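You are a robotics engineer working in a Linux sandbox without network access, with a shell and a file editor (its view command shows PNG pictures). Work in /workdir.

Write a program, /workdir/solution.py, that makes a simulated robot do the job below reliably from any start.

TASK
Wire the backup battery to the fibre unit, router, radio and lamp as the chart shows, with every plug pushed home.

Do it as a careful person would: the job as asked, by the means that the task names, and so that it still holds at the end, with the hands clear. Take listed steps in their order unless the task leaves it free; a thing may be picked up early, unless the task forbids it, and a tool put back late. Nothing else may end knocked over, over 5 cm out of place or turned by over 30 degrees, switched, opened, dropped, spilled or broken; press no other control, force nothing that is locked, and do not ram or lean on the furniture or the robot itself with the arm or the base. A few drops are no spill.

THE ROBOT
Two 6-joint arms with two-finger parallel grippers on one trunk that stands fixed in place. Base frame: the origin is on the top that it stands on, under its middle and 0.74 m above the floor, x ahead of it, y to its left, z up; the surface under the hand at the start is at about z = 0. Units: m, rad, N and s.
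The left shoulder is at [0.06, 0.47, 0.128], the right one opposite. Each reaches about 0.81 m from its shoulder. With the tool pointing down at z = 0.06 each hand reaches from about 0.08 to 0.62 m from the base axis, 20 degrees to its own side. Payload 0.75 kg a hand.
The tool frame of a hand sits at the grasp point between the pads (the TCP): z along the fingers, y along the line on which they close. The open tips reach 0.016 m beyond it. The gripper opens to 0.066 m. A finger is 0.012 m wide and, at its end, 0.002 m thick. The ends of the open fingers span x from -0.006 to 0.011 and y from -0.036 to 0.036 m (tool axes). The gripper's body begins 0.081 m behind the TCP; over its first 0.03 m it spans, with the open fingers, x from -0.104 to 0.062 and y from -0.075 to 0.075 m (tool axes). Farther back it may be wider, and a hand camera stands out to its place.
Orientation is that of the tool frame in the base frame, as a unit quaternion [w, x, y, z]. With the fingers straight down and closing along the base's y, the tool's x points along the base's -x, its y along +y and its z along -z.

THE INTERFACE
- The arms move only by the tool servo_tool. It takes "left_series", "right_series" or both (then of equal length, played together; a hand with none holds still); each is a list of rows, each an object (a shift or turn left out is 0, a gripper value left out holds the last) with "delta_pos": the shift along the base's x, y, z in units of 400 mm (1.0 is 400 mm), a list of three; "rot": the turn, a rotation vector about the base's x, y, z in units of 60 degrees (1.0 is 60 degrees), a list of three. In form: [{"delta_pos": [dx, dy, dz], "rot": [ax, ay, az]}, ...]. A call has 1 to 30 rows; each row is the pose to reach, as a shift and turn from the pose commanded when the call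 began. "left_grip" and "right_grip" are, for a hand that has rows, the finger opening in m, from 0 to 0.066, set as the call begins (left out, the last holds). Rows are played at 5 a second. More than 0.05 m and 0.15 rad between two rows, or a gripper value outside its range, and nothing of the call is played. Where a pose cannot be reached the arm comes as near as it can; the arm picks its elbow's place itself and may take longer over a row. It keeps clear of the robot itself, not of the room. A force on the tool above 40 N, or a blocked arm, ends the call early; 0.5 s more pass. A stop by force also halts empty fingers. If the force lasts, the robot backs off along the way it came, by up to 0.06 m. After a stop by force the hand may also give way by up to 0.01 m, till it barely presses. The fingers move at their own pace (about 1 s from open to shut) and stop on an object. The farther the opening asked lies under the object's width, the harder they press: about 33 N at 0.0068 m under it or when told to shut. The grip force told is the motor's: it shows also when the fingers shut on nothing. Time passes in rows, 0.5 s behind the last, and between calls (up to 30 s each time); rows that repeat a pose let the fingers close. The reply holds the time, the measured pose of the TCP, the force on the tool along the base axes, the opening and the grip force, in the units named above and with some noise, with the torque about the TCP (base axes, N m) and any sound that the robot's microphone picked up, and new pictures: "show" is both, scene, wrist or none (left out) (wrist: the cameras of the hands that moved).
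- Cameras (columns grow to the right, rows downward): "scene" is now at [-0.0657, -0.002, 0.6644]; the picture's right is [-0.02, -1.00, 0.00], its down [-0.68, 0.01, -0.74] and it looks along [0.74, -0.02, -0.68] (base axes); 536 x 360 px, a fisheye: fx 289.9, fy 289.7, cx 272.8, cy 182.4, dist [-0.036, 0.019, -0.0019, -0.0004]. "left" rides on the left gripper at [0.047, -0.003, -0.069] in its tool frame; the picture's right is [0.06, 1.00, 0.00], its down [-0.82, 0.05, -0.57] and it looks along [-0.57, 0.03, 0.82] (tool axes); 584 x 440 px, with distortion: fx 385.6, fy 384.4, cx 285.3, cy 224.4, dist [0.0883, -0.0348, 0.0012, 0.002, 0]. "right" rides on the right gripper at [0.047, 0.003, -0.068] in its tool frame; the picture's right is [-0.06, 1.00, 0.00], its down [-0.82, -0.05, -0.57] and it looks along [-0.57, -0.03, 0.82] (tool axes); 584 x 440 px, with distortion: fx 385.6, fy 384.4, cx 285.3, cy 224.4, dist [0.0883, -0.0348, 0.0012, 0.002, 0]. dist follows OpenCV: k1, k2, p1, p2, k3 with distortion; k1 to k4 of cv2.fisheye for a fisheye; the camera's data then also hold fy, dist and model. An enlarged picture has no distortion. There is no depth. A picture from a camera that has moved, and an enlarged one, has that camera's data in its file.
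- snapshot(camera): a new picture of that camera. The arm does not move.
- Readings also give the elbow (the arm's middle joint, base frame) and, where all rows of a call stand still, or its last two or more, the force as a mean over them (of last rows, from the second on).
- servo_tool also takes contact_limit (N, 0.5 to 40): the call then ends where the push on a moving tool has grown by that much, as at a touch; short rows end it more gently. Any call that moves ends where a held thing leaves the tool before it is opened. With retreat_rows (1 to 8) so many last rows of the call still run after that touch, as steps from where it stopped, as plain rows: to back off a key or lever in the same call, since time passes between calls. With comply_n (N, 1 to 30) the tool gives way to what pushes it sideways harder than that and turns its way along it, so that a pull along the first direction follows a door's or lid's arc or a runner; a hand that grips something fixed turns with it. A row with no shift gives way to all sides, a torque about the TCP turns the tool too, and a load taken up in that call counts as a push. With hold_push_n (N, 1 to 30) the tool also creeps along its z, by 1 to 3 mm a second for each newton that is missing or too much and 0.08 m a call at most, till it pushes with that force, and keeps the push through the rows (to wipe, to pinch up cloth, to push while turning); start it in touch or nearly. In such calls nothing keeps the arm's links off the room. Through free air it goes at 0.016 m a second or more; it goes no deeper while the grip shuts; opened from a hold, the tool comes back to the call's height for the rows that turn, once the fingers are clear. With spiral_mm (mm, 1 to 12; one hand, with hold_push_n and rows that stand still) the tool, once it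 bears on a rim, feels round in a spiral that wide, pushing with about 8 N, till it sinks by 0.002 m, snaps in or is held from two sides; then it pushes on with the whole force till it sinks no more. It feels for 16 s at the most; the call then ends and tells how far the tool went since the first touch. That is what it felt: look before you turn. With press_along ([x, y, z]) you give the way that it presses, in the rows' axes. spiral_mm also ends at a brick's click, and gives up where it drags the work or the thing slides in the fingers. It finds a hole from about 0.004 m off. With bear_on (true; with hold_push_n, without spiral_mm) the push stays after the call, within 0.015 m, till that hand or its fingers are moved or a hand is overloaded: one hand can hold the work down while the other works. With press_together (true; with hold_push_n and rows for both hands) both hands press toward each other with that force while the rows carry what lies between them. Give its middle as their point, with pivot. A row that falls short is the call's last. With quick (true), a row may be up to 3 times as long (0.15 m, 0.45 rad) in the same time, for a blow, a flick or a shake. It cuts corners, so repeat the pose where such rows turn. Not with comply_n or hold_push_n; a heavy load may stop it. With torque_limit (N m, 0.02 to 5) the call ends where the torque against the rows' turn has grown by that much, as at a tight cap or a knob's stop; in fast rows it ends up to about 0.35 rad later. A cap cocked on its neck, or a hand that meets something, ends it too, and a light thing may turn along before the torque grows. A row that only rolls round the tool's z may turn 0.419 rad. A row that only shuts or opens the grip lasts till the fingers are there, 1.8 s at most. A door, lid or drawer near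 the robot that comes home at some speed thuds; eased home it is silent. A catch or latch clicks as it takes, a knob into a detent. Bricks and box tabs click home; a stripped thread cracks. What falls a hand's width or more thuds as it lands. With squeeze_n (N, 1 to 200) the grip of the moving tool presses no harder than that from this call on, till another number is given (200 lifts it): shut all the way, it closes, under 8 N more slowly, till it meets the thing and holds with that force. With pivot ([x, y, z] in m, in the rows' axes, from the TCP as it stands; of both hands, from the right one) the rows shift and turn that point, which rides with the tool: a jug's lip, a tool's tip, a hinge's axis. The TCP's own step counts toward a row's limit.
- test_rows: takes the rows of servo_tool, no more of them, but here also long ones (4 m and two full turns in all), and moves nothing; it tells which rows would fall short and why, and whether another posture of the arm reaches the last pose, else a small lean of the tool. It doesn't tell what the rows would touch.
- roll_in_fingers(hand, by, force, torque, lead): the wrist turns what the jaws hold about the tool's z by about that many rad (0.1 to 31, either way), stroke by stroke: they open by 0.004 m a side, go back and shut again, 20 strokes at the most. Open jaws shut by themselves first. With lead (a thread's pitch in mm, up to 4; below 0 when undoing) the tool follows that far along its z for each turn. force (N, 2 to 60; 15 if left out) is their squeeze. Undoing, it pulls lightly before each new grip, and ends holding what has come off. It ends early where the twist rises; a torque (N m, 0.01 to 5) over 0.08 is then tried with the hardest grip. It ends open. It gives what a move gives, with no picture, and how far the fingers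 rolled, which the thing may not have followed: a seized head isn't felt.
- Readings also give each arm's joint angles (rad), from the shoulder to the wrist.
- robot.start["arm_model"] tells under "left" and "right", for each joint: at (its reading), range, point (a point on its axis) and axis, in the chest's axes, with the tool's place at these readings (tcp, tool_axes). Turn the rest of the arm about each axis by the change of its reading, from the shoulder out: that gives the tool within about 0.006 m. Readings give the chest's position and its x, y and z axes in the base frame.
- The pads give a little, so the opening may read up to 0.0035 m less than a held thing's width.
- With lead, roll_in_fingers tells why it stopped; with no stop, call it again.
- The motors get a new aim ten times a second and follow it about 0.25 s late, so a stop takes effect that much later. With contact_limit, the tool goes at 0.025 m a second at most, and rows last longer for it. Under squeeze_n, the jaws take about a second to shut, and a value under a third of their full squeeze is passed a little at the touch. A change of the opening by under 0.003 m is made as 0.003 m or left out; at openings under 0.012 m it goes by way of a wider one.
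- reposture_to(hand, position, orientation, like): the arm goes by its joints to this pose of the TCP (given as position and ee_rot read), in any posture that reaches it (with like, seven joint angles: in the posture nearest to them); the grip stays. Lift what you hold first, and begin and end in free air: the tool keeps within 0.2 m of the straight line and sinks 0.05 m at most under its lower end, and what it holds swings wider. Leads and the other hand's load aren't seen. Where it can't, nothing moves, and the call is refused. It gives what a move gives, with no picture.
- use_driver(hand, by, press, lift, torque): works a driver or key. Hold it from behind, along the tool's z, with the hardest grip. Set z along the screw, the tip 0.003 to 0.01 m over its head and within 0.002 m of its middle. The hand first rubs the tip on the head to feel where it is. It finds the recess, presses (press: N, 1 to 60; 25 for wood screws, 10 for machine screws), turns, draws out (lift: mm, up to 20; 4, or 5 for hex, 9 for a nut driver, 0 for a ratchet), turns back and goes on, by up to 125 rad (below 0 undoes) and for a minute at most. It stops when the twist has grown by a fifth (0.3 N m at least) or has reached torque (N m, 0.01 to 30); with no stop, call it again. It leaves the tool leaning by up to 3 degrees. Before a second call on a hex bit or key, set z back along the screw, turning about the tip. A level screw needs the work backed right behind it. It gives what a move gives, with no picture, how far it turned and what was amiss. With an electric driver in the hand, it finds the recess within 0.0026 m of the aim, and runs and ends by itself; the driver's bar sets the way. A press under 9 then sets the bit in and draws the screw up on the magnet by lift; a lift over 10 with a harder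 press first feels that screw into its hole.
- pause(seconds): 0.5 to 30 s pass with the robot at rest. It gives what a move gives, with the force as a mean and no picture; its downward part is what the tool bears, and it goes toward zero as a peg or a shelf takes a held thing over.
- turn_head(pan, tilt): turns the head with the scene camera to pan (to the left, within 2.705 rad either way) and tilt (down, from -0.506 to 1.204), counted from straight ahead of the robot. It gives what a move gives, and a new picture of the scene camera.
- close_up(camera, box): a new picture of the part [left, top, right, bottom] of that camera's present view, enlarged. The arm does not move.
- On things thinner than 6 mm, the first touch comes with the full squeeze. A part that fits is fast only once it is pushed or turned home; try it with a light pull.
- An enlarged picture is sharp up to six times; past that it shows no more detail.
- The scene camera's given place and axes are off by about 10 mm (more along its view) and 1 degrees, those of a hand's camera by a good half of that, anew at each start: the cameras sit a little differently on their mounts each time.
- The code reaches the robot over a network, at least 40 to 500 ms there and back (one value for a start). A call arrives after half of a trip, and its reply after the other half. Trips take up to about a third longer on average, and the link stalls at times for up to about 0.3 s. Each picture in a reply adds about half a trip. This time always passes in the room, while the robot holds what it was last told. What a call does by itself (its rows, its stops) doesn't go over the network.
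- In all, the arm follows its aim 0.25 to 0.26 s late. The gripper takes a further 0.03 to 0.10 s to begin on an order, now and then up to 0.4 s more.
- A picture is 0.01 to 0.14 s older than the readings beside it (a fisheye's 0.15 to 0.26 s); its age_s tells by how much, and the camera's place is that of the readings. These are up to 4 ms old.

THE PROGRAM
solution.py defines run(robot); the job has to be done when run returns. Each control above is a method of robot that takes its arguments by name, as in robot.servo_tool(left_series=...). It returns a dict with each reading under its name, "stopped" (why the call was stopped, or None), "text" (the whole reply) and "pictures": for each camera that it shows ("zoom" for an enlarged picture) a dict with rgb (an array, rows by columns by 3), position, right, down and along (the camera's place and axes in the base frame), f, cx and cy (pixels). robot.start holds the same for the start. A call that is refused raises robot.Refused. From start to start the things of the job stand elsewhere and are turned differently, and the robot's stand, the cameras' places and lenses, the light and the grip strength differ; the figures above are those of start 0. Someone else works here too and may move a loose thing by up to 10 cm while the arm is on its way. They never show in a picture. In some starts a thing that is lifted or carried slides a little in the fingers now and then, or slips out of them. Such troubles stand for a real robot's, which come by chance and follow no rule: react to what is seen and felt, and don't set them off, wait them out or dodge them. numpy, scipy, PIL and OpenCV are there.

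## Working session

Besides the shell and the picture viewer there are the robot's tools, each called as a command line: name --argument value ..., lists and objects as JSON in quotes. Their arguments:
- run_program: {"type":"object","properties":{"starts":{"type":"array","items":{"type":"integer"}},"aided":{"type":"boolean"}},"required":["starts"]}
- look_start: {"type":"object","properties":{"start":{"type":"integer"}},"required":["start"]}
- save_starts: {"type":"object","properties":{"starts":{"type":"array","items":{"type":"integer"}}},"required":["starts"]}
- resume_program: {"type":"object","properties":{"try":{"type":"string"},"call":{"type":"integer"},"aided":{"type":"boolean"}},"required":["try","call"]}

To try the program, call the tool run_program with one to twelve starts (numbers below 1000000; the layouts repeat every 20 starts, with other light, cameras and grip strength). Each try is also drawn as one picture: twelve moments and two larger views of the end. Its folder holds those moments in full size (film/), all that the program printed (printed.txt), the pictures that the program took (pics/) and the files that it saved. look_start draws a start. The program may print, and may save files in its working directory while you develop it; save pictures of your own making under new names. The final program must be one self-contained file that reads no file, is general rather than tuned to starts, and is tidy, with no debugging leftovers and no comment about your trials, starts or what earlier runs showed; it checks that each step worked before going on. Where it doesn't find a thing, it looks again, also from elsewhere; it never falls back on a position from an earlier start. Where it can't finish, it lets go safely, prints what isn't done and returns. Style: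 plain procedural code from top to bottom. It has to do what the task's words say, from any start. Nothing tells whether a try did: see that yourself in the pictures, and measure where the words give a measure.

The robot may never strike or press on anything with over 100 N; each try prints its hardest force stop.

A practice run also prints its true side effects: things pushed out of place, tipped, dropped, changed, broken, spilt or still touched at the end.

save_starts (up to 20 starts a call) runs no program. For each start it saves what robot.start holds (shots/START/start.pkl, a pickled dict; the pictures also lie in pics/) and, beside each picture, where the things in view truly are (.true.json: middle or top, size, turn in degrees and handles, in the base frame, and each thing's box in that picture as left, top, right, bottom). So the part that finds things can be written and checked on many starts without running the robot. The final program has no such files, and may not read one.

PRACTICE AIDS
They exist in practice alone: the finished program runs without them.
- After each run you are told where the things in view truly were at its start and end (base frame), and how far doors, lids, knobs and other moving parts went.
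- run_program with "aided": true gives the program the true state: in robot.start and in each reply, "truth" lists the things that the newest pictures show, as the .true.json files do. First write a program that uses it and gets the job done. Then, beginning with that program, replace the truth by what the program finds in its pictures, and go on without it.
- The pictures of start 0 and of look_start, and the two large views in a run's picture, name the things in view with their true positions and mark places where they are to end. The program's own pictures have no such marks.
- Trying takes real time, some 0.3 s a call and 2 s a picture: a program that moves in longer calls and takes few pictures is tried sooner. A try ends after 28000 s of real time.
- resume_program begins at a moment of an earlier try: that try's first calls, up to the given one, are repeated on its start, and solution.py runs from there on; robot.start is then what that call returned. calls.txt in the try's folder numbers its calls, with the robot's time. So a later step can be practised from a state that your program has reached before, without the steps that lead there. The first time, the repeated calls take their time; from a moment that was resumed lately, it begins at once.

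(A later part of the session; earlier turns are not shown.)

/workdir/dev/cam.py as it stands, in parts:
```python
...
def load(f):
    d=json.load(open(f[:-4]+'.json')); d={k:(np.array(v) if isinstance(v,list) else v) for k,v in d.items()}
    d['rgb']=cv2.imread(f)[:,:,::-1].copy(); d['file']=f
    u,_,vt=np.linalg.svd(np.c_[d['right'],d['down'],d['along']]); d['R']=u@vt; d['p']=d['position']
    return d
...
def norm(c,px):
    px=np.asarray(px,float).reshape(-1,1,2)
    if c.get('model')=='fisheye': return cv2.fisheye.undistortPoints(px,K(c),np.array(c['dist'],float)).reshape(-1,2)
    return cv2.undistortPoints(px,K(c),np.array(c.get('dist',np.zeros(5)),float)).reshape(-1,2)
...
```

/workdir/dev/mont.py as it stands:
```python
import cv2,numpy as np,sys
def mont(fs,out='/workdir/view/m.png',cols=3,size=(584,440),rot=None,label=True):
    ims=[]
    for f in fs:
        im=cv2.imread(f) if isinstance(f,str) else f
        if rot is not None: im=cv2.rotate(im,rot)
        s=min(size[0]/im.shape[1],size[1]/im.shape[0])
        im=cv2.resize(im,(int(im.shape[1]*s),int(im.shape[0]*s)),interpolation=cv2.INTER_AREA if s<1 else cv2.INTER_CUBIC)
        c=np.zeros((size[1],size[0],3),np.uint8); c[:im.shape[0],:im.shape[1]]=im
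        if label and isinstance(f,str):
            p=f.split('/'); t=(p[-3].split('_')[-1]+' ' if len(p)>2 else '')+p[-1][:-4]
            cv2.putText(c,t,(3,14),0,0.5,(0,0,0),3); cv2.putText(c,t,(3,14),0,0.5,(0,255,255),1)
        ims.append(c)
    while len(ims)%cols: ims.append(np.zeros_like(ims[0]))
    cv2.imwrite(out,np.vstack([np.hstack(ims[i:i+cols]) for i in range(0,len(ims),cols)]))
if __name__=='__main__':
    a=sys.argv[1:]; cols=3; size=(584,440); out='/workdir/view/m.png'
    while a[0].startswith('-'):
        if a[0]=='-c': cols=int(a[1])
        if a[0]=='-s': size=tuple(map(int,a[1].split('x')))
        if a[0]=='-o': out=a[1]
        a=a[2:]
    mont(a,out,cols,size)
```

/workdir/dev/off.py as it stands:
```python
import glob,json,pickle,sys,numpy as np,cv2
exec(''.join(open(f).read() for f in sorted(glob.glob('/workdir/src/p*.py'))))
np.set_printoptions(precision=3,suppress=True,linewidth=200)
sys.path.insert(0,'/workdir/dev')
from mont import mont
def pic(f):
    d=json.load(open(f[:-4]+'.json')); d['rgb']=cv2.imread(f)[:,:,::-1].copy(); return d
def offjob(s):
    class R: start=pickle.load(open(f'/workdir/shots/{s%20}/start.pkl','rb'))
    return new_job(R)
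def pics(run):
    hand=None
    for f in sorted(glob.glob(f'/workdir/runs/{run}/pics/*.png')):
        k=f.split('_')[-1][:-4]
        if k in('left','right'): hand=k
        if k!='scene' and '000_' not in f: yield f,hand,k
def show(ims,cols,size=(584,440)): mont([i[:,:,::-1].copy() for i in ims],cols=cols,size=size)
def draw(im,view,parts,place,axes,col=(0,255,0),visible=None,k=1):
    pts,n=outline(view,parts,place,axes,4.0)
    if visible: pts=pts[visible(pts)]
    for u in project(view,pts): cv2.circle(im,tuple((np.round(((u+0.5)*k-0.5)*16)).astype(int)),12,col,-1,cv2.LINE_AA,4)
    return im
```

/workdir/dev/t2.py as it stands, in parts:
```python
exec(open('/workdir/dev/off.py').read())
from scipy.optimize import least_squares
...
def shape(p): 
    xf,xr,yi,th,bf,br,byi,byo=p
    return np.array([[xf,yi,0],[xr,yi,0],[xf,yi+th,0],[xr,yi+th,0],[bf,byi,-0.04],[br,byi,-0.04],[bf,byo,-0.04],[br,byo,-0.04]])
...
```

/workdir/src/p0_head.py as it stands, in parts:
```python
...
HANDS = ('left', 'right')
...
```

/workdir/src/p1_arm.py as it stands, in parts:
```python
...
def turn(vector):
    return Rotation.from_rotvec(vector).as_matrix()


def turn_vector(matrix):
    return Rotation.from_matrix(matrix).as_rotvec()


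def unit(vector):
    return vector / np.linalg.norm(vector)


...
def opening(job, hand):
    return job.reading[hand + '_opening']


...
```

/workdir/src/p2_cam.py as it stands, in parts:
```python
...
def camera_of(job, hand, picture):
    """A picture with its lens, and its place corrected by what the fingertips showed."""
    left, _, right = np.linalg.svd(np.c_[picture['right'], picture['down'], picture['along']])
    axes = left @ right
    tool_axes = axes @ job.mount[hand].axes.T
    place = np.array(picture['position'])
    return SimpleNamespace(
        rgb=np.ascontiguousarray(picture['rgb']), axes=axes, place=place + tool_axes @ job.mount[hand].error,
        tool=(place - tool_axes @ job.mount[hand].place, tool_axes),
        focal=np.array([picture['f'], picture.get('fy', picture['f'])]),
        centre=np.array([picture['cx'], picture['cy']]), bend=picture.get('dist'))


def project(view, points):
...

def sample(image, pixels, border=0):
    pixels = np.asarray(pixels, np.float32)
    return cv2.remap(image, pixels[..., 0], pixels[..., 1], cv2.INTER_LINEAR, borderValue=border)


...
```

```bash
cd /workdir; python3 dev/mont.py runs/011_start0/pics/{074_right,075_zoom,082_zoom,086_zoom,087_zoom}.png runs/012_start0/pics/104_zoom.png
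```

```text
(no output)
```

View /workdir/view/m.png

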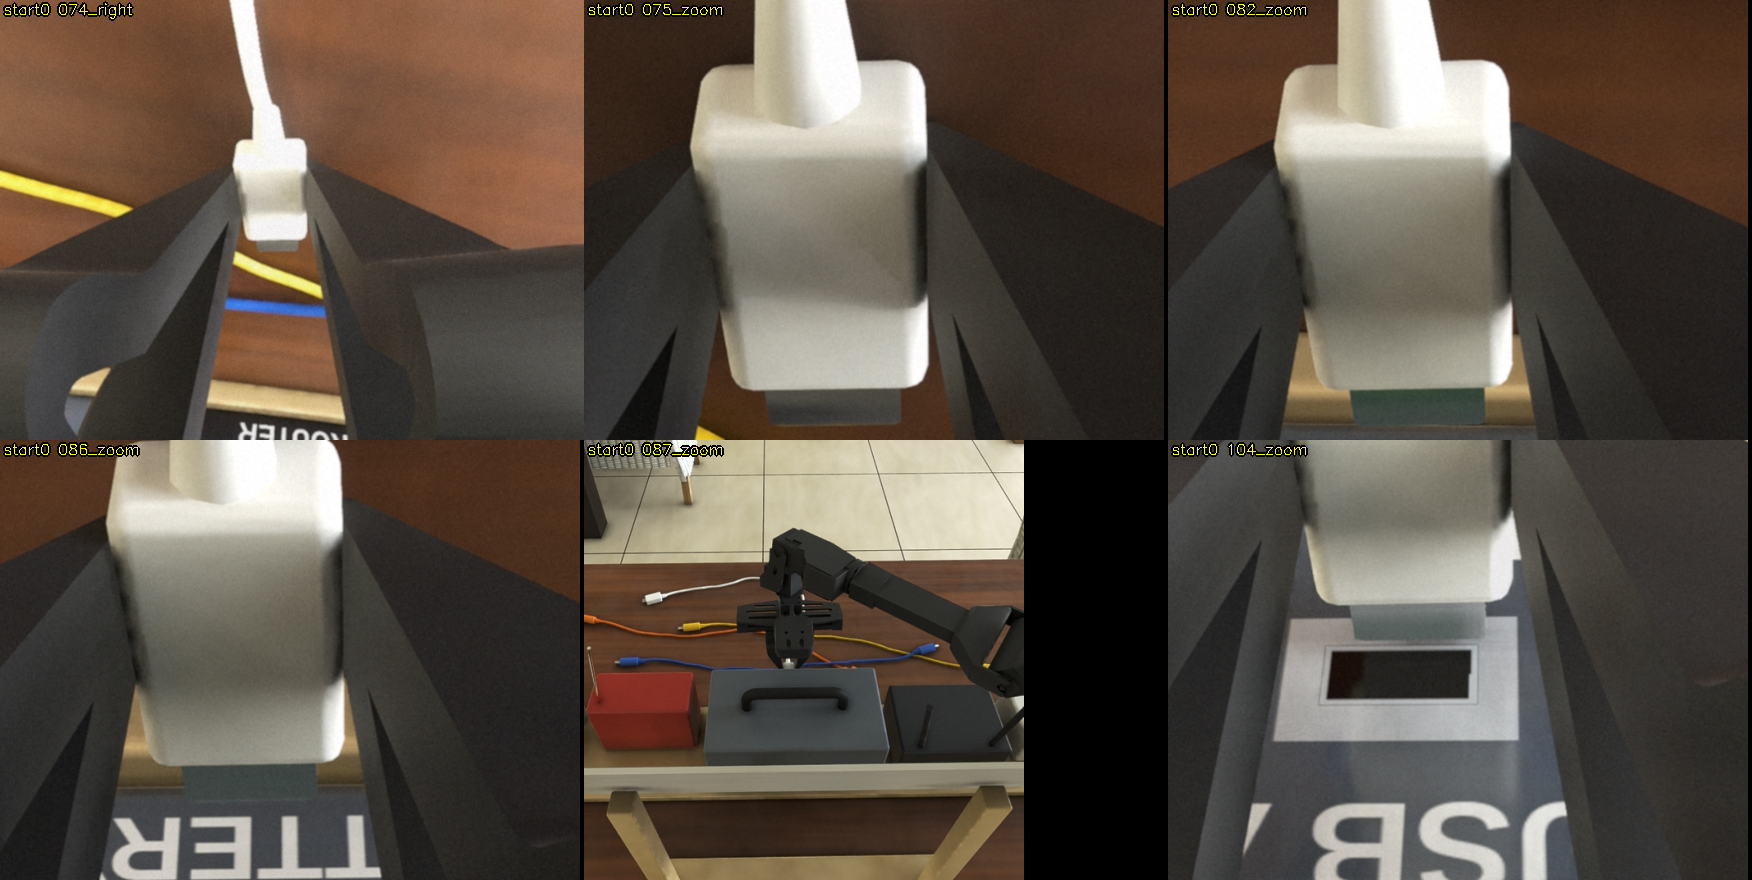

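```bash
cd /workdir; cat > src/p3_fit.py <<'E'
# ---------------------------------------------------------------- fitting shapes to edges
# A shape is a list of convex parts (corners, mix). The mix weighs red, green and blue so that the
# part is brighter than what lies around it; ANY_MIX stands for an edge of any colour.

ANY_MIX = (0.0, 0.0, 0.0)


def placed(corners, place, axes):
    return place + np.asarray(corners) @ axes.T


def box(xs, ys, zs):
    return np.array([[x, y, z] for x in xs for y in ys for z in zs], float)


def hull_of(view, corners):
    """The corners on the outline of a convex part, their pixels, and the outward normal of each side."""
    pixels = project(view, corners)
    ring = cv2.convexHull(pixels.astype(np.float32), returnPoints=False)[:, 0]
    sides = np.roll(pixels[ring], -1, axis=0) - pixels[ring]
    lengths = np.maximum(np.linalg.norm(sides, axis=1), 1e-9)
    return corners[ring], pixels[ring], sides[:, ::-1] * [1, -1] / lengths[:, None], lengths


def outline(view, parts, place, axes, spacing, covers):
    """Points on the outlines of the parts that nothing covers, with their outward normals and mixes."""
    hulls = [hull_of(view, corners) for corners in covers]
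    found = []
    for corners, mix in parts:
        hull = ring, _, normals, lengths = hull_of(view, placed(corners, place, axes))
        marks = np.r_[0, np.cumsum(lengths)]
        along = np.arange(spacing / 2, min(marks[-1], 4000), spacing)
        side = np.searchsorted(marks, along) - 1
        share = ((along - marks[side]) / lengths[side])[:, None]
        points = ring[side] * (1 - share) + np.roll(ring, -1, axis=0)[side] * share
        pixels = project(view, points)
        shown = np.all((pixels > 3) & (pixels < np.array(view.rgb.shape[1::-1]) - 4), axis=1)
        for _, rim, outward, _ in hulls:
            shown &= ((pixels[:, None] - rim) * outward).sum(2).max(1) > 2.5
        found.append(np.c_[points, normals[side], np.tile(mix, (len(side), 1))][shown])
        hulls.append(hull)
    return np.split(np.concatenate(found), [3, 5], axis=1)


def edge_strength(drop, mixes):
    return np.where(mixes.any(-1), (drop * mixes).sum(-1), 0.6 * np.linalg.norm(drop, axis=-1))


def slide_shape(view, parts, place, axes, reach, contrast, depths=(0.0,), covers=()):
    """Try the shape at all shifts across the line of sight; gives the share of edges met at the best, and its place."""
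    sight = unit(place - view.place)
    best = (0.0, place)
    for depth in depths:
        moved = place + depth * sight
        scale = view.focal[0] / ((moved - view.place) @ view.axes[:, 2])
        stride = max(1.5, reach * scale / 22)
        points, normals, mixes = outline(view, parts, moved, axes, max(0.0018 * scale, 3.0), covers)
        if len(points) < 8:
            continue
        pixels, normals = project(view, points), normals * (1 + stride)
        steps = np.arange(-reach * scale, reach * scale + stride, stride)
        shifts = np.stack(np.meshgrid(steps, steps), -1).reshape(-1, 1, 2)
        drop = sample(view.smooth, shifts + pixels - normals) - sample(view.smooth, shifts + pixels + normals)
        scores = np.clip(edge_strength(drop, mixes) / contrast, -0.3, 1).mean(1)
        if scores.max() > best[0]:
            best = (scores.max(), moved + view.axes[:, :2] @ shifts[scores.argmax(), 0] / scale)
    return best


def find_edges(view, pixels, normals, mixes, reach):
    """How far along each normal the strongest edge lies, and how strong it is."""
    steps = np.arange(-reach - 1.5, reach + 1.6, 0.5)
    profile = sample(view.smooth, pixels[:, None] + steps[:, None] * normals[:, None])
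    drop = edge_strength(profile[:, :-4] - profile[:, 4:], mixes[:, None])
    peak = (drop * (1 - 0.4 * (steps[2:-2] / reach) ** 2))[:, 1:-1].argmax(1) + 1
    before, at, after = (drop[np.arange(len(drop)), peak + k] for k in (-1, 0, 1))
    fine = np.clip(0.25 * (after - before) / np.maximum(2 * at - before - after, 1e-3), -0.5, 0.5)
    return steps[peak + 2] + fine, at


def fit_shape(view, parts, place, axes, spread, contrast, covers=(), reaches=(10, 7, 4, 3, 2, 2)):
    """Lay the outlines on the picture's edges; spread is how far place and turn may be off, in the shape's axes."""
    change, share = np.zeros(6), 0.0
    spread = np.array(spread, float)
    moved, turned = place, axes
    for reach in reaches:
        points, normals, mixes = outline(view, parts, moved, turned, 3.0, covers)
        if len(points) < 20:
            return SimpleNamespace(place=place, axes=axes, share=0.0)
        pixels = project(view, points)
        gaps, strength = find_edges(view, pixels, normals, mixes, reach)
        motions = list(axes.T) + [np.cross(axis, points - moved) for axis in axes.T]
        slopes = np.transpose([((project(view, points + 1e-5 * motion) - pixels) * normals).sum(1) / 1e-5
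                               for motion in motions])
        trust = np.clip(strength / contrast - 0.3, 0, 1)
        step = np.zeros(6)
        for width in (2.0, 1.0, 0.6, 0.5):
            weights = trust * np.maximum(0, 1 - ((gaps - slopes @ step) / (0.6 + width * reach)) ** 2) ** 2
            step = np.linalg.solve(slopes.T * weights @ slopes + np.diag(spread ** -2),
                                   slopes.T @ (weights * gaps) - change / spread ** 2)
        change += step
        moved, turned = place + axes @ change[:3], axes @ turn(change[3:])
        share = np.mean((trust > 0.1) & (np.abs(gaps - slopes @ step) < 1.5))
    return SimpleNamespace(place=moved, axes=turned, share=share)


# ---------------------------------------------------------------- the shapes of fingers, plugs and sockets

FINGER = np.r_[box((-0.001, 0.009), (0.0, 0.0013), [0.016]), box((-0.0147, 0.0167), (0.0036, 0.0193), [-0.024])]
FINGER_MIX = (-1.0, 0.0, 1.0)
MIX = {'blue': (-0.5, 0.0, 1.0), 'yellow': (0.5, 0.5, -0.6), 'orange': (1.0, 0.0, -0.6), 'white': (0.0, 0.0, 1.0)}
BODY = 0.028
# Widths and heights of the body, the metal tip, the socket's plate and its hole; then the tip's length.
KINDS = {'round': SimpleNamespace(body=(0.012, 0.012), tip=(0.0055, 0.0055), plate=(0.014, 0.014),
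                                  hole=(0.0065, 0.0065), length=0.0095),
         'flat': SimpleNamespace(body=(0.017, 0.010), tip=(0.012, 0.0045), plate=(0.022, 0.014),
                                 hole=(0.013, 0.0055), length=0.009),
         'small': SimpleNamespace(body=(0.017, 0.010), tip=(0.0083, 0.0026), plate=(0.022, 0.014),
                                  hole=(0.0093, 0.0036), length=0.0065)}


def fingers(width):
    return [(FINGER + Y * width / 2) * [1, side, 1] for side in (1, -1)]


def section(x, size, radius):
    """Points round a cross-section with rounded corners, square to the x axis."""
    angles = np.linspace(0, np.pi / 2, 7)
    corner = np.c_[np.full(7, x), np.array(size) / 2 - radius + radius * np.c_[np.cos(angles), np.sin(angles)]]
    return np.concatenate([corner * [1, y, z] for y in (1, -1) for z in (1, -1)])


def plug_body(kind):
    """The body's corners; the plug's x points out of its tip, from the body's middle."""
    size, rounding, rings = np.array(KINDS[kind].body), 0.0015 if kind == 'round' else 0.0018, []
    for angle in np.linspace(0, np.pi / 2, 4):
        inset = rounding * (1 - np.cos(angle))
        radius = (size[0] / 2 if kind == 'round' else rounding) - inset
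        rings.append(section(rounding * (1 - np.sin(angle)) - BODY / 2, size - 2 * inset, radius))
    rear = np.concatenate(rings)
    return np.r_[rear, section(BODY / 2, size, size[0] / 2) if kind == 'round' else rear * [-1, 1, 1]]


def plug_tip(kind):
    size, end = np.array(KINDS[kind].tip), BODY / 2 + KINDS[kind].length
    taper, inset = (0.0015, 0.0012) if kind == 'round' else (0.002, 0.0006)
    return np.concatenate([section(x, size - 2 * cut, size[0] / 2 - cut if kind == 'round' else 0.0)
                           for x, cut in ((BODY / 2, 0), (end - taper, 0), (end, inset))])


def plug_collar():
    return np.r_[section(-BODY / 2, (0.008, 0.008), 0.004), section(-BODY / 2 - 0.012, (0.008, 0.008), 0.004)]


def socket_parts(kind):
    """The hole and the plate round it; the socket's x points into it."""
    sizes = KINDS[kind]
    return [(section(0, sizes.hole, sizes.hole[0] / 2 if kind == 'round' else 0.0), (-0.33, -0.33, -0.33)),
            (section(0, sizes.plate, 0.0), ANY_MIX)]


def calibrate_camera(job, hand, view):
    """Find the open fingertips against the table, and from them where the camera sits on the hand."""
    place, axes = view.tool
    parts = [(corners, FINGER_MIX) for corners in fingers(opening(job, hand))]
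    _, guess = slide_shape(view, parts, place, axes, 0.016, 30, np.arange(-0.026, 0.027, 0.002))
    fit = fit_shape(view, parts, guess, axes, [0.003] * 3 + [0.004] * 3, 12)
    if fit.share > 0.7:
        job.mount[hand].error = job.mount[hand].error - axes.T @ (fit.place - place)
    return fit.share > 0.7


E
python3 - <<'E'
s=open('/workdir/src/p2_cam.py').read()
s=s.replace("rgb=np.ascontiguousarray(picture['rgb']), axes=axes,","rgb=np.ascontiguousarray(picture['rgb']), smooth=cv2.GaussianBlur(picture['rgb'].astype(np.float32), (0, 0), 1.0),\n        axes=axes,")
s=s.replace("""def sample(image, pixels, border=0):
    pixels = np.asarray(pixels, np.float32)
    return cv2.remap(image, pixels[..., 0], pixels[..., 1], cv2.INTER_LINEAR, borderValue=border)""","""def sample(image, pixels):
    pixels = np.asarray(pixels, np.float32)
    return cv2.remap(image, pixels[..., 0], pixels[..., 1], cv2.INTER_LINEAR, borderMode=cv2.BORDER_REPLICATE)""")
open('/workdir/src/p2_cam.py','w').write(s)
s=open('/workdir/dev/off.py').read()
s=s[:s.index('def draw(')]+'''def draw(im,view,parts,place,axes,col=(0,255,0),covers=(),k=1):
    pts=outline(view,parts,place,axes,4.0,covers)[0]
    for u in project(view,pts): cv2.circle(im,tuple((np.round(((u+0.5)*k-0.5)*16)).astype(int)),12,col,-1,cv2.LINE_AA,4)
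    return im
'''
open('/workdir/dev/off.py','w').write(s)
E
cat > dev/t1.py <<'E'
exec(open('/workdir/dev/off.py').read())
import time
for s in range(10):
    seen={}
    for f,hand,k in pics(f'019_start{s}'):
        if k=='zoom':
            seen[hand]=seen.get(hand,0)+1
            if seen[hand]>3: continue
            job=offjob(s); job.reading=dict(job.reading); job.reading[hand+'_opening']=0.066 if seen[hand]==1 else 0.036
            t=time.time(); ok=calibrate_camera(job,hand,camera_of(job,hand,pic(f))); print(('\n%d %5s'%(s,hand) if seen[hand]==1 else ''),int(ok),(job.mount[hand].error*1000).round(1),end=' ')
print(time.time()-t)
E
python3 dev/t1.py
```

```text
0  left 1 [-1.  -2.2 -6.4]  1 [-1.  -2.1 -6.5]  1 [-1.  -2.1 -6.5] 
0 right 1 [ 4.7  2.8 -6.7]  1 [ 4.7  2.8 -6.8]  1 [ 4.7  2.9 -6.8] 
1  left 1 [-6.9 -2.5  6. ] 
2  left 1 [ 2.4 -1.8 -6.7]  1 [  5.1  -2.  -13.2]  1 [ 2.4 -1.8 -6.7] 
2 right 1 [-0.6  0.6 -2.2]  1 [-0.6  0.6 -2.5]  1 [-0.6  0.6 -2.4] 
3  left 1 [ 4.  -2.9 -8.6]  1 [ 4.  -2.9 -8.6]  1 [ 4.  -2.9 -8.6] 
3 right 1 [ 11.2   3.  -14.2]  1 [ 11.2   3.  -14.3]  1 [ 11.3   3.  -14.3] 
4  left 1 [ 5.1 -0.9 -5.8] 
5  left 1 [-9.8  3.   6.2]  1 [-9.8  2.8  5.9] 
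6  left 1 [-0.8  7.2 -0.3]  1 [-0.7  7.1 -0.6]  1 [-0.7  7.1 -0.5] 
6 right 1 [-0.8  0.4 -0.4] 
7  left 1 [-7.4  2.3  5.7]  1 [-7.4  2.3  5.5]  1 [-7.4  2.4  5.5] 
7 right 1 [-3.1 -6.9 -2.1]  1 [-3.1 -6.8 -2.3]  1 [-2.1 -7.5 -5.4] 
8  left 1 [-2.2  1.1 -4.2]  1 [-2.2  1.1 -4.3]  1 [-2.2  1.1 -4.2] 
9  left 1 [ 2.4 -0.3 -7.1]  1 [ 2.5 -0.3 -7.2]  1 [ 2.4 -0.3 -7.1] 
9 right 1 [-4.8  4.1  5.9] 0.22595691680908203
```

```bash
cd /workdir; cat > dev/t3.py <<'E'
exec(open('/workdir/dev/off.py').read())
job=offjob(0); job.mount['right'].error=np.array([4.7,2.8,-6.7])/1000
ims=[]
def pads(view,w):
    return [placed(box((-0.006,0.013),(s*(w/2-0.002),s*(w/2+0.003)),(0.004,0.014)),*view.tool) for s in (1,-1)]
for f in ['011_start0/pics/075_zoom','011_start0/pics/078_zoom','011_start0/pics/082_zoom','011_start0/pics/086_zoom','012_start0/pics/098_zoom','012_start0/pics/104_zoom']:
    v=camera_of(job,'right',pic('/workdir/runs/'+f+'.png')); P,A=v.tool
    parts=[(plug_body('flat'),MIX['white'])]
    ax=A@np.diag([-1,1,-1.])@turn(Y*np.radians(0)); pl=P+A@[0.004,0,0.0105]
    sc,pl=slide_shape(v,parts,pl,ax,0.008,40,(-0.003,0,0.003))
    for it in range(2):
        cov=pads(v,0.017)+[placed(plug_collar(),pl,ax)]
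        fit=fit_shape(v,parts,pl,ax,[0.003,0.002,0.003,0.05,0.2,0.05],20,cov,(16,12,8,5,3,2,2)); pl,ax=fit.place,fit.axes
    rel=A.T@ax
    print(f[-8:],round(sc,2),round(fit.share,2),(A.T@(pl-P)*1000).round(2),np.degrees(turn_vector(np.diag([-1,1,-1.])@rel)).round(2),'tip',(A.T@(pl+ax[:,0]*0.023-P)*1000).round(2))
    im=draw(v.rgb.copy(),v,parts+[(plug_tip('flat'),ANY_MIX)],pl,ax,covers=cov)
    if f[:3]=='012':
        cov=[placed(c,P,A) for c in fingers(0.016)]+[placed(c,pl,ax) for c in (plug_body('flat'),plug_tip('flat'))]
        sp=socket_parts('flat'); g=pl+ax[:,0]*0.026; 
        sc,g=slide_shape(v,sp,g,ax,0.012,40,np.arange(-0.01,0.011,0.002),cov)
        s=fit_shape(v,sp,g,ax,[0.004]*3+[0.08]*3,12,cov)
        print('   socket',round(sc,2),round(s.share,2),(ax.T@(s.place-pl-ax[:,0]*0.023)*1000).round(2),np.degrees(turn_vector(ax.T@s.axes)).round(2),s.place)
        draw(im,v,sp,s.place,s.axes,(255,0,0),cov)
    ims.append(im)
show(ims,3)
E
python3 dev/t3.py
```

```text
075_zoom 0.55 1.0 [ 0.71 -0.02 12.9 ] [ 1.71  9.97 -0.84] tip [-21.94  -0.3   16.89]
078_zoom 0.52 0.99 [ 0.69 -0.02 12.96] [ 1.59  9.96 -0.83] tip [-21.97  -0.3   16.94]
082_zoom 0.56 0.95 [ 0.71 -0.02 12.92] [ 1.4   9.97 -0.86] tip [-21.94  -0.32  16.9 ]
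086_zoom 0.66 0.98 [-0.31 -0.08 17.09] [ 3.86 -9.84  0.55] tip [-22.97   0.01  13.15]
098_zoom 0.68 0.86 [ 4.63  1.1  10.1 ] [ 0.95 -4.99 -1.09] tip [-18.28   0.65   8.1 ]
   socket 0.85 0.56 [14.76 -3.23 -5.72] [ 1.23 -2.33 -0.13] [0.318 0.007 0.041]
104_zoom 0.74 1.0 [ 0.08  0.12 15.23] [ 0.38  1.62 -1.53] tip [-22.9   -0.49  15.88]
   socket 0.83 0.81 [ 0.81 -1.88  2.41] [ 2.16 12.08  1.29] [0.317 0.007 0.039]
```

View /workdir/view/m.png

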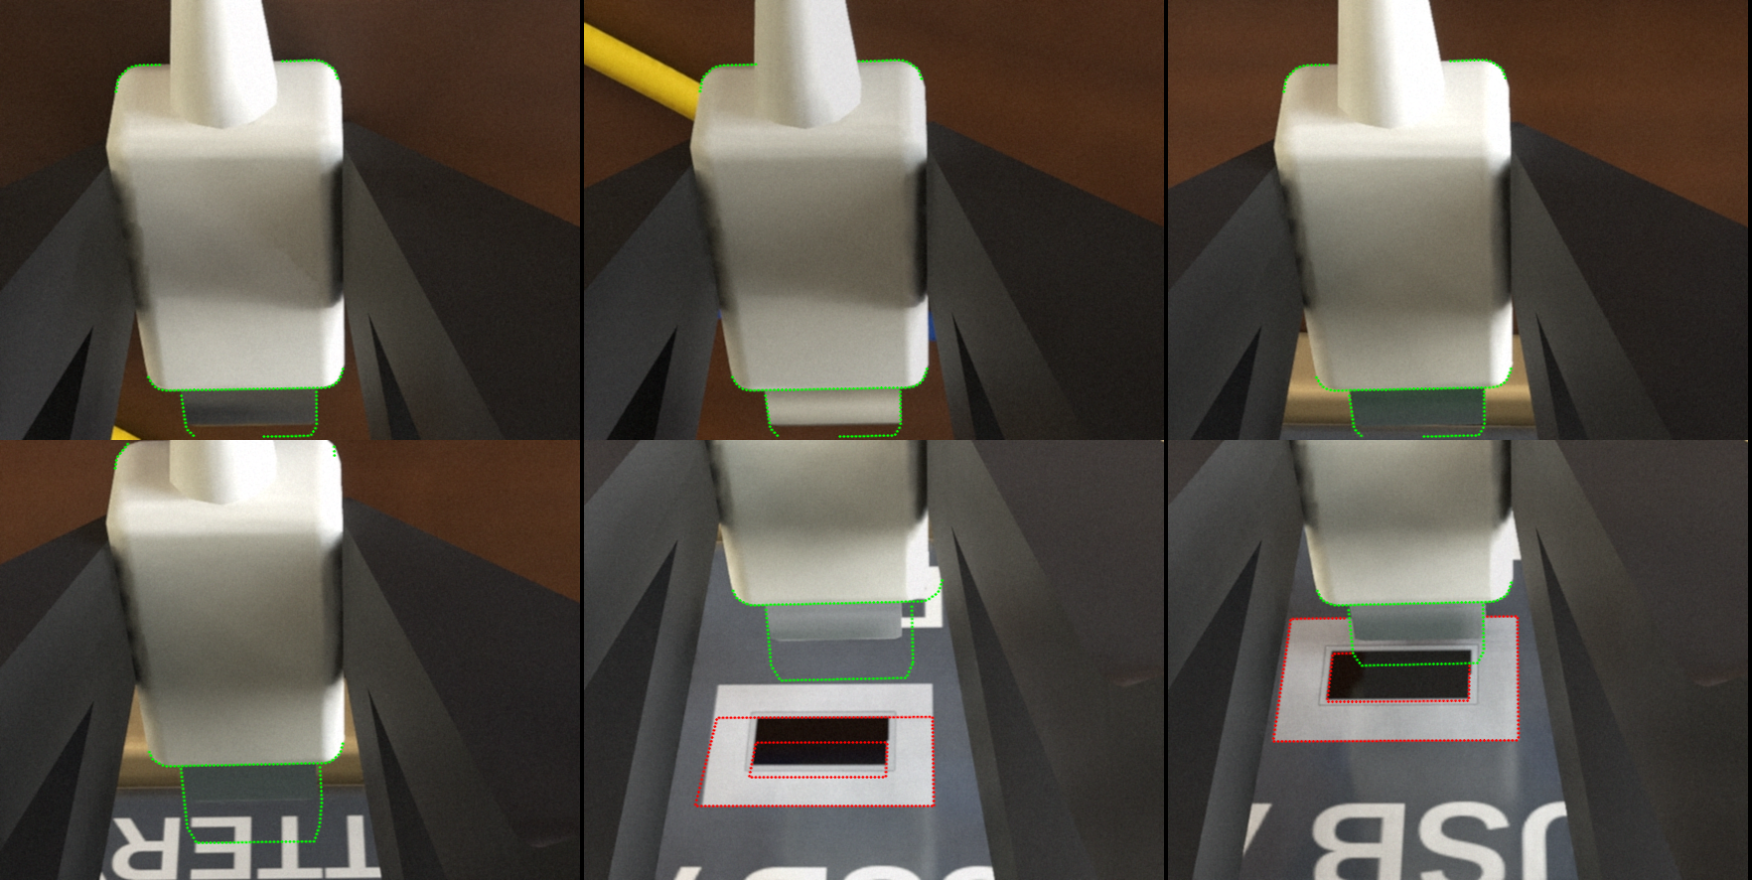

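```bash
cd /workdir; python3 - <<'E'
import pickle
K,T,M=pickle.load(open('runs/019_start0/kept.pkl','rb'))
for k,t in T.items(): print(k,{a:b for a,b in t.items() if a not in('name',)})
E
ls runs/015_start0/pics | grep png | tr '\n' ' '; python3 dev/mont.py -c 4 -s 438x330 $(ls runs/015_start0/pics/*zoom.png | head -12)
```

```text
('yellow round plug', True) {'centre': [0.478, 0.149, 0.006], 'size': [0.012, 0.012, 0.048], 'yaw': 7.0, 'tilt': 90, 'foot_top_z': [0.0, 0.013]}
('yellow round plug', False) {'centre': [0.386, -0.333, 0.006], 'size': [0.012, 0.012, 0.048], 'yaw': 170.0, 'tilt': 90, 'foot_top_z': [0.0, 0.013]}
('blue round plug', True) {'centre': [0.407, 0.242, 0.006], 'size': [0.012, 0.012, 0.048], 'yaw': 3.0, 'tilt': 90, 'foot_top_z': [-0.001, 0.013]}
('blue round plug', False) {'centre': [0.424, -0.248, 0.006], 'size': [0.012, 0.012, 0.048], 'yaw': -162.0, 'tilt': 89, 'foot_top_z': [-0.001, 0.014]}
('white flat plug', False) {'centre': [0.485, -0.26, 0.005], 'size': [0.017, 0.01, 0.047], 'yaw': 173.0, 'tilt': 90, 'foot_top_z': [0.0, 0.011]}
('white small flat plug', True) {'centre': [0.548, 0.226, 0.005], 'size': [0.017, 0.01, 0.044], 'yaw': -7.0, 'tilt': 90, 'foot_top_z': [0.0, 0.011]}
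('orange flat plug', False) {'centre': [0.377, -0.128, 0.005], 'size': [0.017, 0.01, 0.047], 'yaw': 148.0, 'tilt': 90, 'foot_top_z': [0.0, 0.011]}
('orange round plug', True) {'centre': [0.499, 0.335, 0.006], 'size': [0.012, 0.012, 0.048], 'yaw': -14.0, 'tilt': 90, 'foot_top_z': [0.0, 0.013]}
000_left.png 000_right.png 000_scene.png 003_left.png 005_zoom.png 007_left.png 008_zoom.png 011_left.png 012_zoom.png 014_left.png 015_zoom.png 018_left.png 019_zoom.png 021_left.png 022_zoom.png 026_right.png 027_zoom.png 030_right.png 031_zoom.png 033_right.png 034_zoom.png 037_right.png 038_zoom.png 
```

View /workdir/view/m.png

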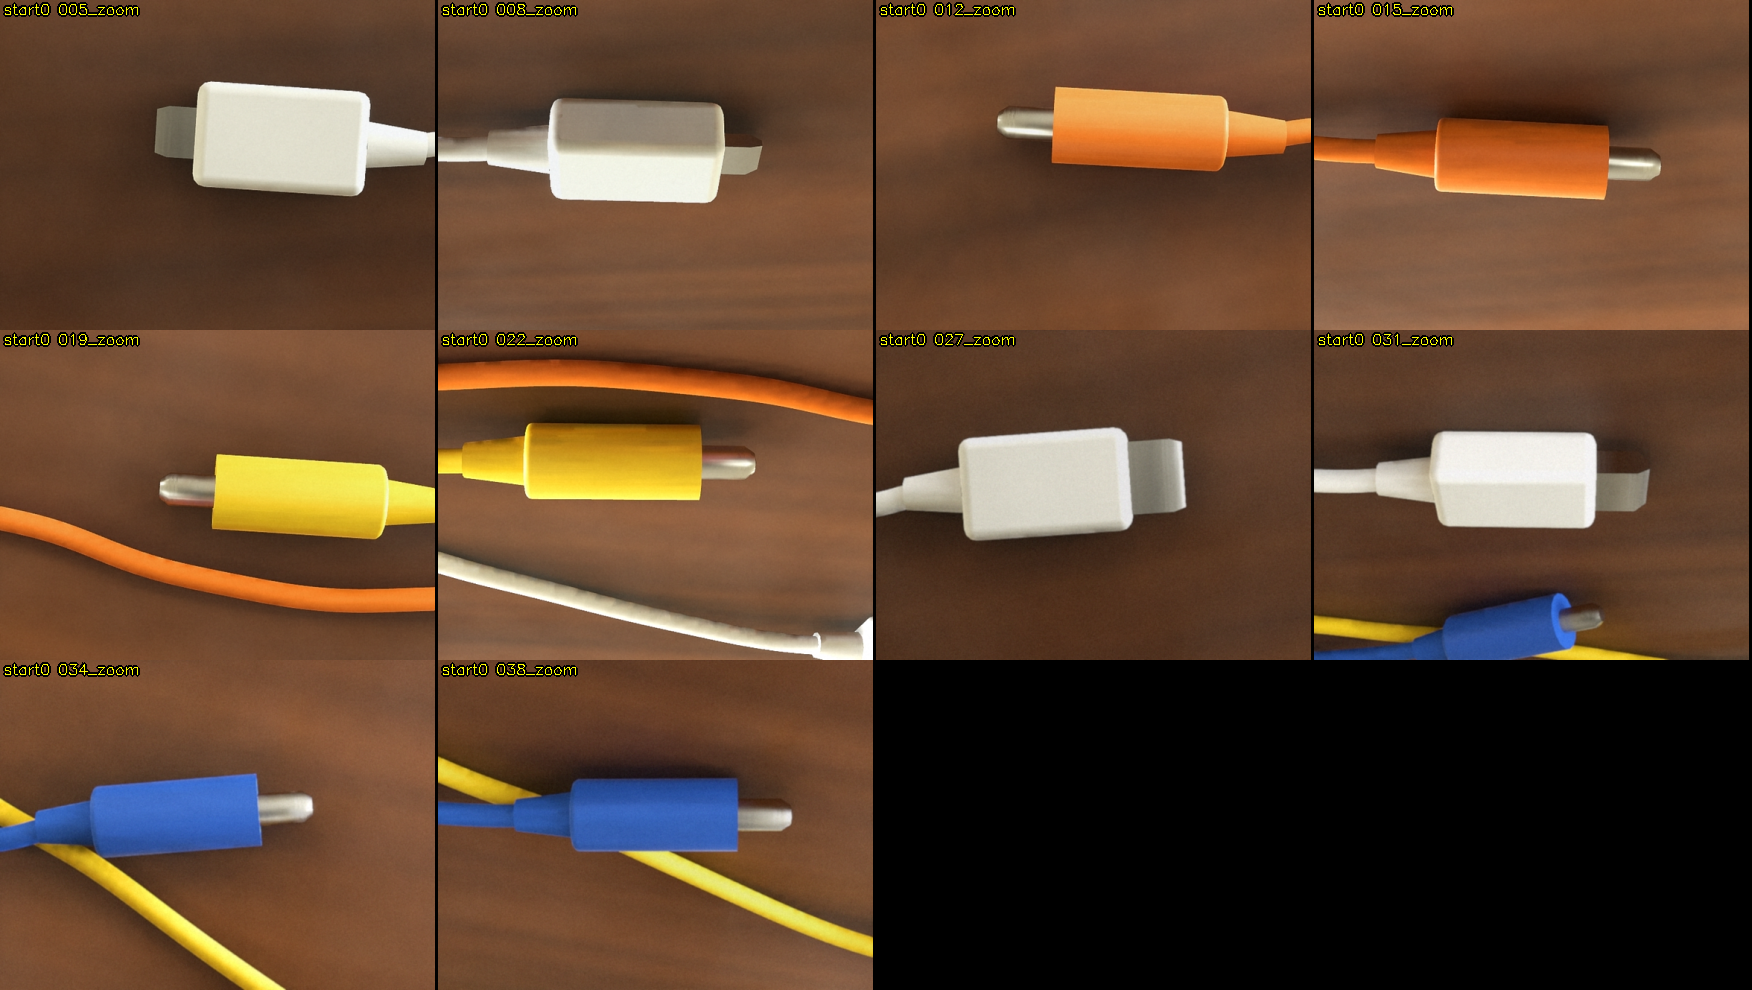

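```bash
cd /workdir; cat > dev/t4.py <<'E'
exec(open('/workdir/dev/off.py').read())
job=offjob(0); job.mount['right'].error=np.array([4.7,2.8,-6.7])/1000; job.mount['left'].error=np.array([-1,-2.1,-6.5])/1000
K,T,M=pickle.load(open('/workdir/runs/019_start0/kept.pkl','rb'))
L=[('005','white small flat plug',1,'small'),('008','white small flat plug',1,'small'),('012','orange round plug',1,'round'),('015','orange round plug',1,'round'),('027','white flat plug',0,'flat'),('031','white flat plug',0,'flat')]
ims=[]
for n,name,left,kind in L:
    hand='left' if left else 'right'; t=T[(name,bool(left))]
    v=camera_of(job,hand,pic(f'/workdir/runs/015_start0/pics/{n}_zoom.png'))
    ax=turn(Z*np.radians(t['yaw']+90)); pl=np.array(t['centre'])
    parts=[(plug_body(kind),MIX[name.split()[0]])]
    sc,pl=slide_shape(v,parts,pl,ax,0.02,40,np.arange(-0.02,0.021,0.004))
    for it in range(2):
        cov=[placed(plug_collar(),pl,ax)]
        fit=fit_shape(v,parts,pl,ax,[0.005]*3+[0.05,0.05,0.1],20,cov,(16,12,8,5,3,2,2)); pl,ax=fit.place,fit.axes
    print(n,round(sc,2),round(fit.share,2),pl-t['centre'],Rotation.from_matrix(ax).as_euler('ZYX',degrees=True)-[t['yaw']+90,0,0])
    k=3; im=cv2.resize(v.rgb,None,fx=k,fy=k,interpolation=cv2.INTER_CUBIC)
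    draw(im,v,parts+[(plug_tip(kind),ANY_MIX)],pl,ax,covers=cov,k=k)
    c=(project(v,pl+ax[:,0]*0.014)*k).astype(int); ims.append(im[max(c[1]-220,0):c[1]+220,max(c[0]-290,0):c[0]+290])
show(ims,3)
E
python3 dev/t4.py
```

```text
005 0.97 1.0 [-0.001 -0.008  0.005] [-0.932 -0.359 -1.822]
008 0.98 1.0 [-0.002 -0.005  0.004] [-0.822  0.504 -3.63 ]
012 0.97 0.93 [ 0.    -0.005  0.011] [-0.113 -2.215  2.413]
015 0.95 0.96 [-0.005 -0.003  0.007] [ 1.14  -1.339 -2.899]
027 1.0 1.0 [0.002 0.005 0.005] [-359.176   -2.727    1.123]
031 1.0 1.0 [ 0.001  0.    -0.003] [-361.473   -3.87    -1.829]
```

View /workdir/view/m.png

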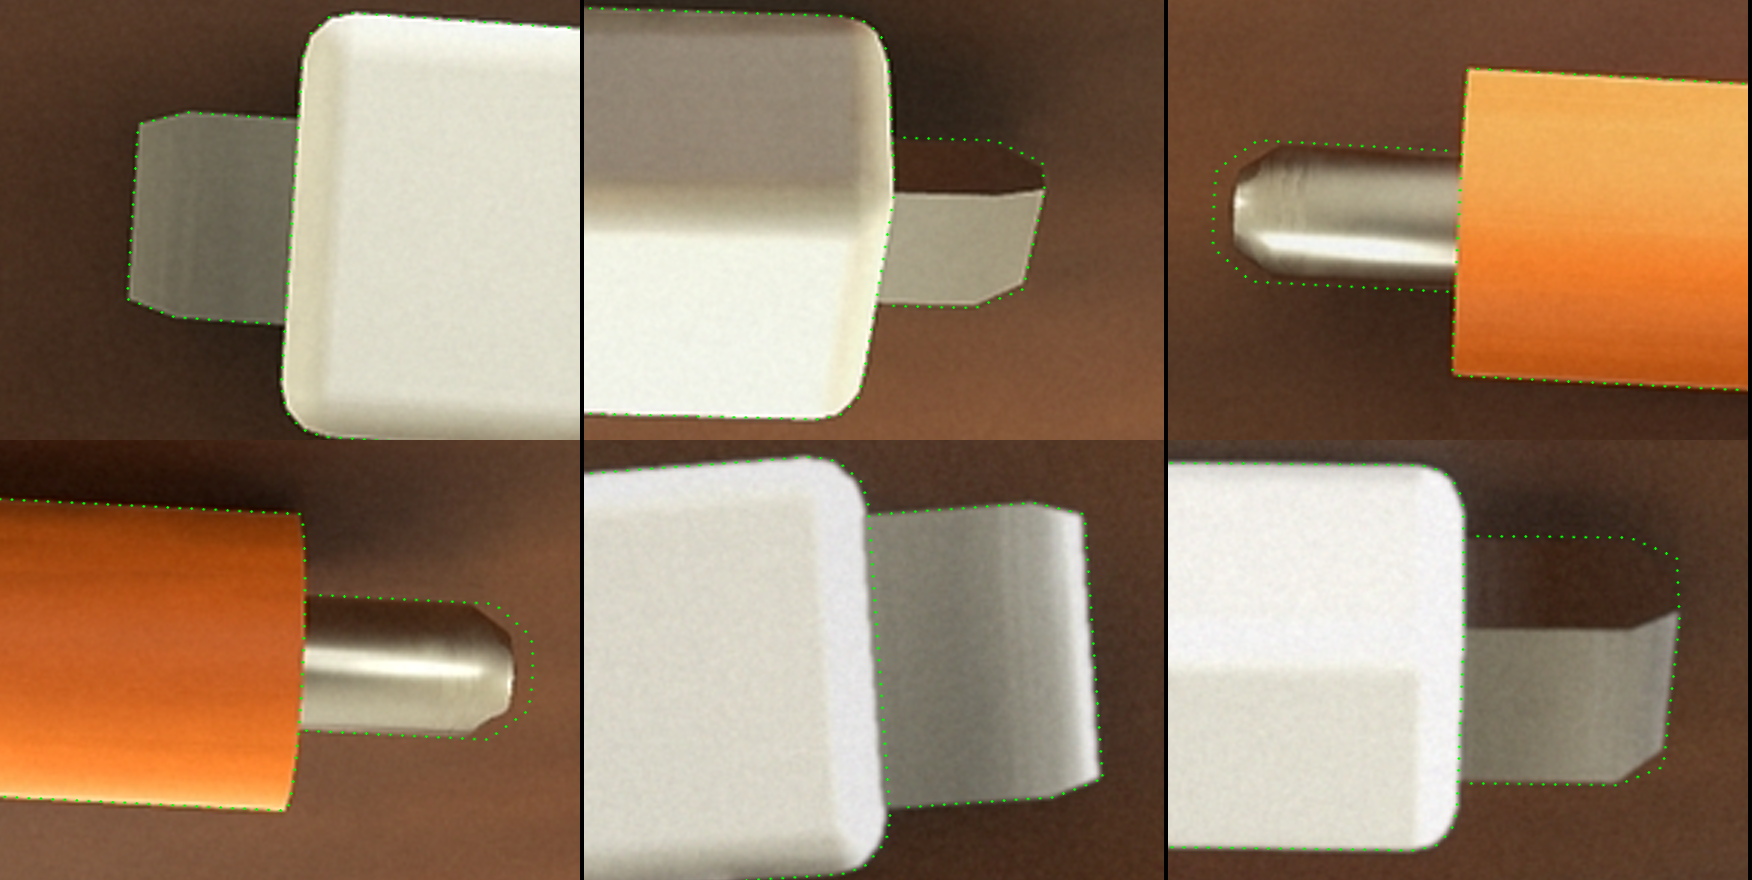

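```bash
cd /workdir; cat > dev/t5.py <<'E'
exec(open('/workdir/dev/off.py').read())
job=offjob(0); job.mount['right'].error=np.array([4.7,2.8,-6.7])/1000; job.mount['left'].error=np.array([-1,-2.1,-6.5])/1000
K,T,M=pickle.load(open('/workdir/runs/019_start0/kept.pkl','rb'))
L=[('012','orange round plug',1,'round'),('015','orange round plug',1,'round'),('019','yellow round plug',1,'round'),('022','yellow round plug',1,'round'),('034','blue round plug',0,'round'),('038','blue round plug',0,'round')]
for n,name,left,kind in L:
    hand='left' if left else 'right'; t=T[(name,bool(left))]
    v=camera_of(job,hand,pic(f'/workdir/runs/015_start0/pics/{n}_zoom.png'))
    ax=turn(Z*np.radians(t['yaw']+90)); pl=np.array(t['centre'])
    parts=[(plug_body(kind),MIX[name.split()[0]])]
    sc,pl=slide_shape(v,parts,pl,ax,0.02,40,np.arange(-0.02,0.021,0.004))
    out=[]
    for Lb in (26,27,28,29,30):
        b=plug_body(kind); b[:,0]+=np.sign(b[:,0])*(Lb-28)/2000; parts=[(b,MIX[name.split()[0]])]
        cov=[placed(plug_collar(),pl,ax)]
        fit=fit_shape(v,parts,pl,ax,[0.005]*3+[0.05,0.05,0.1],20,cov,(16,12,8,5,3,2,2)); p2,a2=fit.place,fit.axes
        pts,nr,mx=outline(v,parts,p2,a2,3,cov); g,st=find_edges(v,project(v,pts),nr,mx,3)
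        out.append('%d: %.2f z%.1f p%.1f'%(Lb,np.sqrt(np.mean(np.minimum(g**2,4))),(p2[2]-t['centre'][2])*1000,Rotation.from_matrix(a2).as_euler('ZYX',degrees=True)[1]))
    print(n,out)
E
python3 dev/t5.py
```

```text
012 ['26: 0.54 z10.9 p0.4', '27: 0.20 z11.3 p-0.2', '28: 1.10 z11.5 p-2.6', '29: 0.57 z10.7 p-1.8', '30: 0.67 z10.7 p-1.8']
015 ['26: 0.70 z6.7 p-0.3', '27: 0.74 z6.9 p0.5', '28: 0.51 z6.2 p-1.1', '29: 0.66 z6.3 p-4.5', '30: 0.65 z6.4 p-5.0']
019 ['26: 0.59 z9.5 p2.5', '27: 0.42 z10.0 p2.1', '28: 0.86 z9.4 p1.7', '29: 0.77 z9.3 p1.5', '30: 0.88 z9.3 p0.9']
022 ['26: 1.49 z6.9 p4.2', '27: 0.80 z5.8 p2.4', '28: 0.54 z4.3 p0.9', '29: 0.63 z4.7 p-2.3', '30: 0.84 z5.1 p1.8']
034 ['26: 0.70 z7.3 p-1.3', '27: 0.39 z8.4 p1.6', '28: 1.02 z5.8 p1.2', '29: 0.64 z7.2 p-0.4', '30: 0.68 z7.3 p-0.2']
038 ['26: 0.55 z3.8 p-3.2', '27: 0.20 z3.6 p-3.5', '28: 0.80 z2.8 p-4.2', '29: 0.59 z3.3 p-4.6', '30: 0.65 z3.3 p-3.6']
```

```bash
cd /workdir; cat > dev/t6.py <<'E'
exec(open('/workdir/dev/off.py').read())
ERR={(0,'left'):(-1,-2.1,-6.5),(0,'right'):(4.7,2.8,-6.7),(2,'left'):(2.4,-1.8,-6.7),(2,'right'):(-0.6,0.6,-2.3),(3,'left'):(4,-2.9,-8.6),(3,'right'):(11.2,3,-14.2),(7,'left'):(-7.4,2.3,5.6),(7,'right'):(-3.1,-6.9,-2.2)}
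rows=[]
for s in (0,2,3,7):
    K,T,M=pickle.load(open(f'/workdir/runs/019_start{s}/kept.pkl','rb')); job=offjob(s)
    for h in HANDS: job.mount[h].error=np.array(ERR[s,h])/1000
    for f,hand,k in pics(f'019_start{s}'):
        v=camera_of(job,hand,pic(f)); got=[]
        if k!='zoom': continue
        for (name,left),t in T.items():
            kind='round' if 'round' in name else 'small' if 'small' in name else 'flat'
            pl=np.array(t['centre']); u=project(v,pl)
            if not(30<u[0]<550 and 30<u[1]<410): continue
            ax=turn(Z*np.radians(t['yaw']+90)); b=plug_body(kind)
            if kind=='round': b[:,0]-=np.sign(b[:,0])*0.0005
            parts=[(b,MIX[name.split()[0]])]
            cov=[placed(c,*v.tool) for c in fingers(0.066 if v.place[2]>0.25 else 0.036)]
            sc,p2=slide_shape(v,parts,pl,ax,0.025,40,np.arange(-0.02,0.021,0.005),cov)
            if sc<0.8: continue
            for it in range(2):
                fit=fit_shape(v,parts,p2,ax,[0.02]*3+[0.03,0.03,0.1],20,cov+[placed(plug_collar(),p2,ax)],(6,4,3,2,2)); p2,ax=fit.place,fit.axes
            n=len(outline(v,parts,p2,ax,3,cov)[0]); n0=len(outline(v,parts,p2,ax,3,[])[0])
            us=project(v,placed(b,p2,ax))
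            if fit.share<0.9 or n<n0 or us.min()<3 or us[:,0].max()>580 or us[:,1].max()>436: continue
            got.append((name.split()[0],kind,round((v.place[2]-t['centre'][2])/(v.place[2]-p2[2]),3),(p2[:2]*1000).astype(int).tolist()))
        if len(got)>1 and any(g[1]!='round' for g in got): print(s,f[-12:],got)
E
python3 dev/t6.py
```

```text
0 010_zoom.png [('yellow', 'round', np.float64(1.068), [483, 143]), ('blue', 'round', np.float64(1.053), [416, 232]), ('white', 'small', np.float64(1.028), [555, 217]), ('orange', 'round', np.float64(1.064), [504, 320])]
0 061_zoom.png [('blue', 'round', np.float64(1.092), [436, -248]), ('white', 'flat', np.float64(1.027), [493, -262])]
2 010_zoom.png [('white', 'small', np.float64(0.978), [556, 193]), ('yellow', 'round', np.float64(1.042), [430, 232])]
7 064_zoom.png [('yellow', 'round', np.float64(1.033), [450, -269]), ('blue', 'round', np.float64(1.04), [533, -231]), ('white', 'flat', np.float64(1.004), [557, -165])]
```

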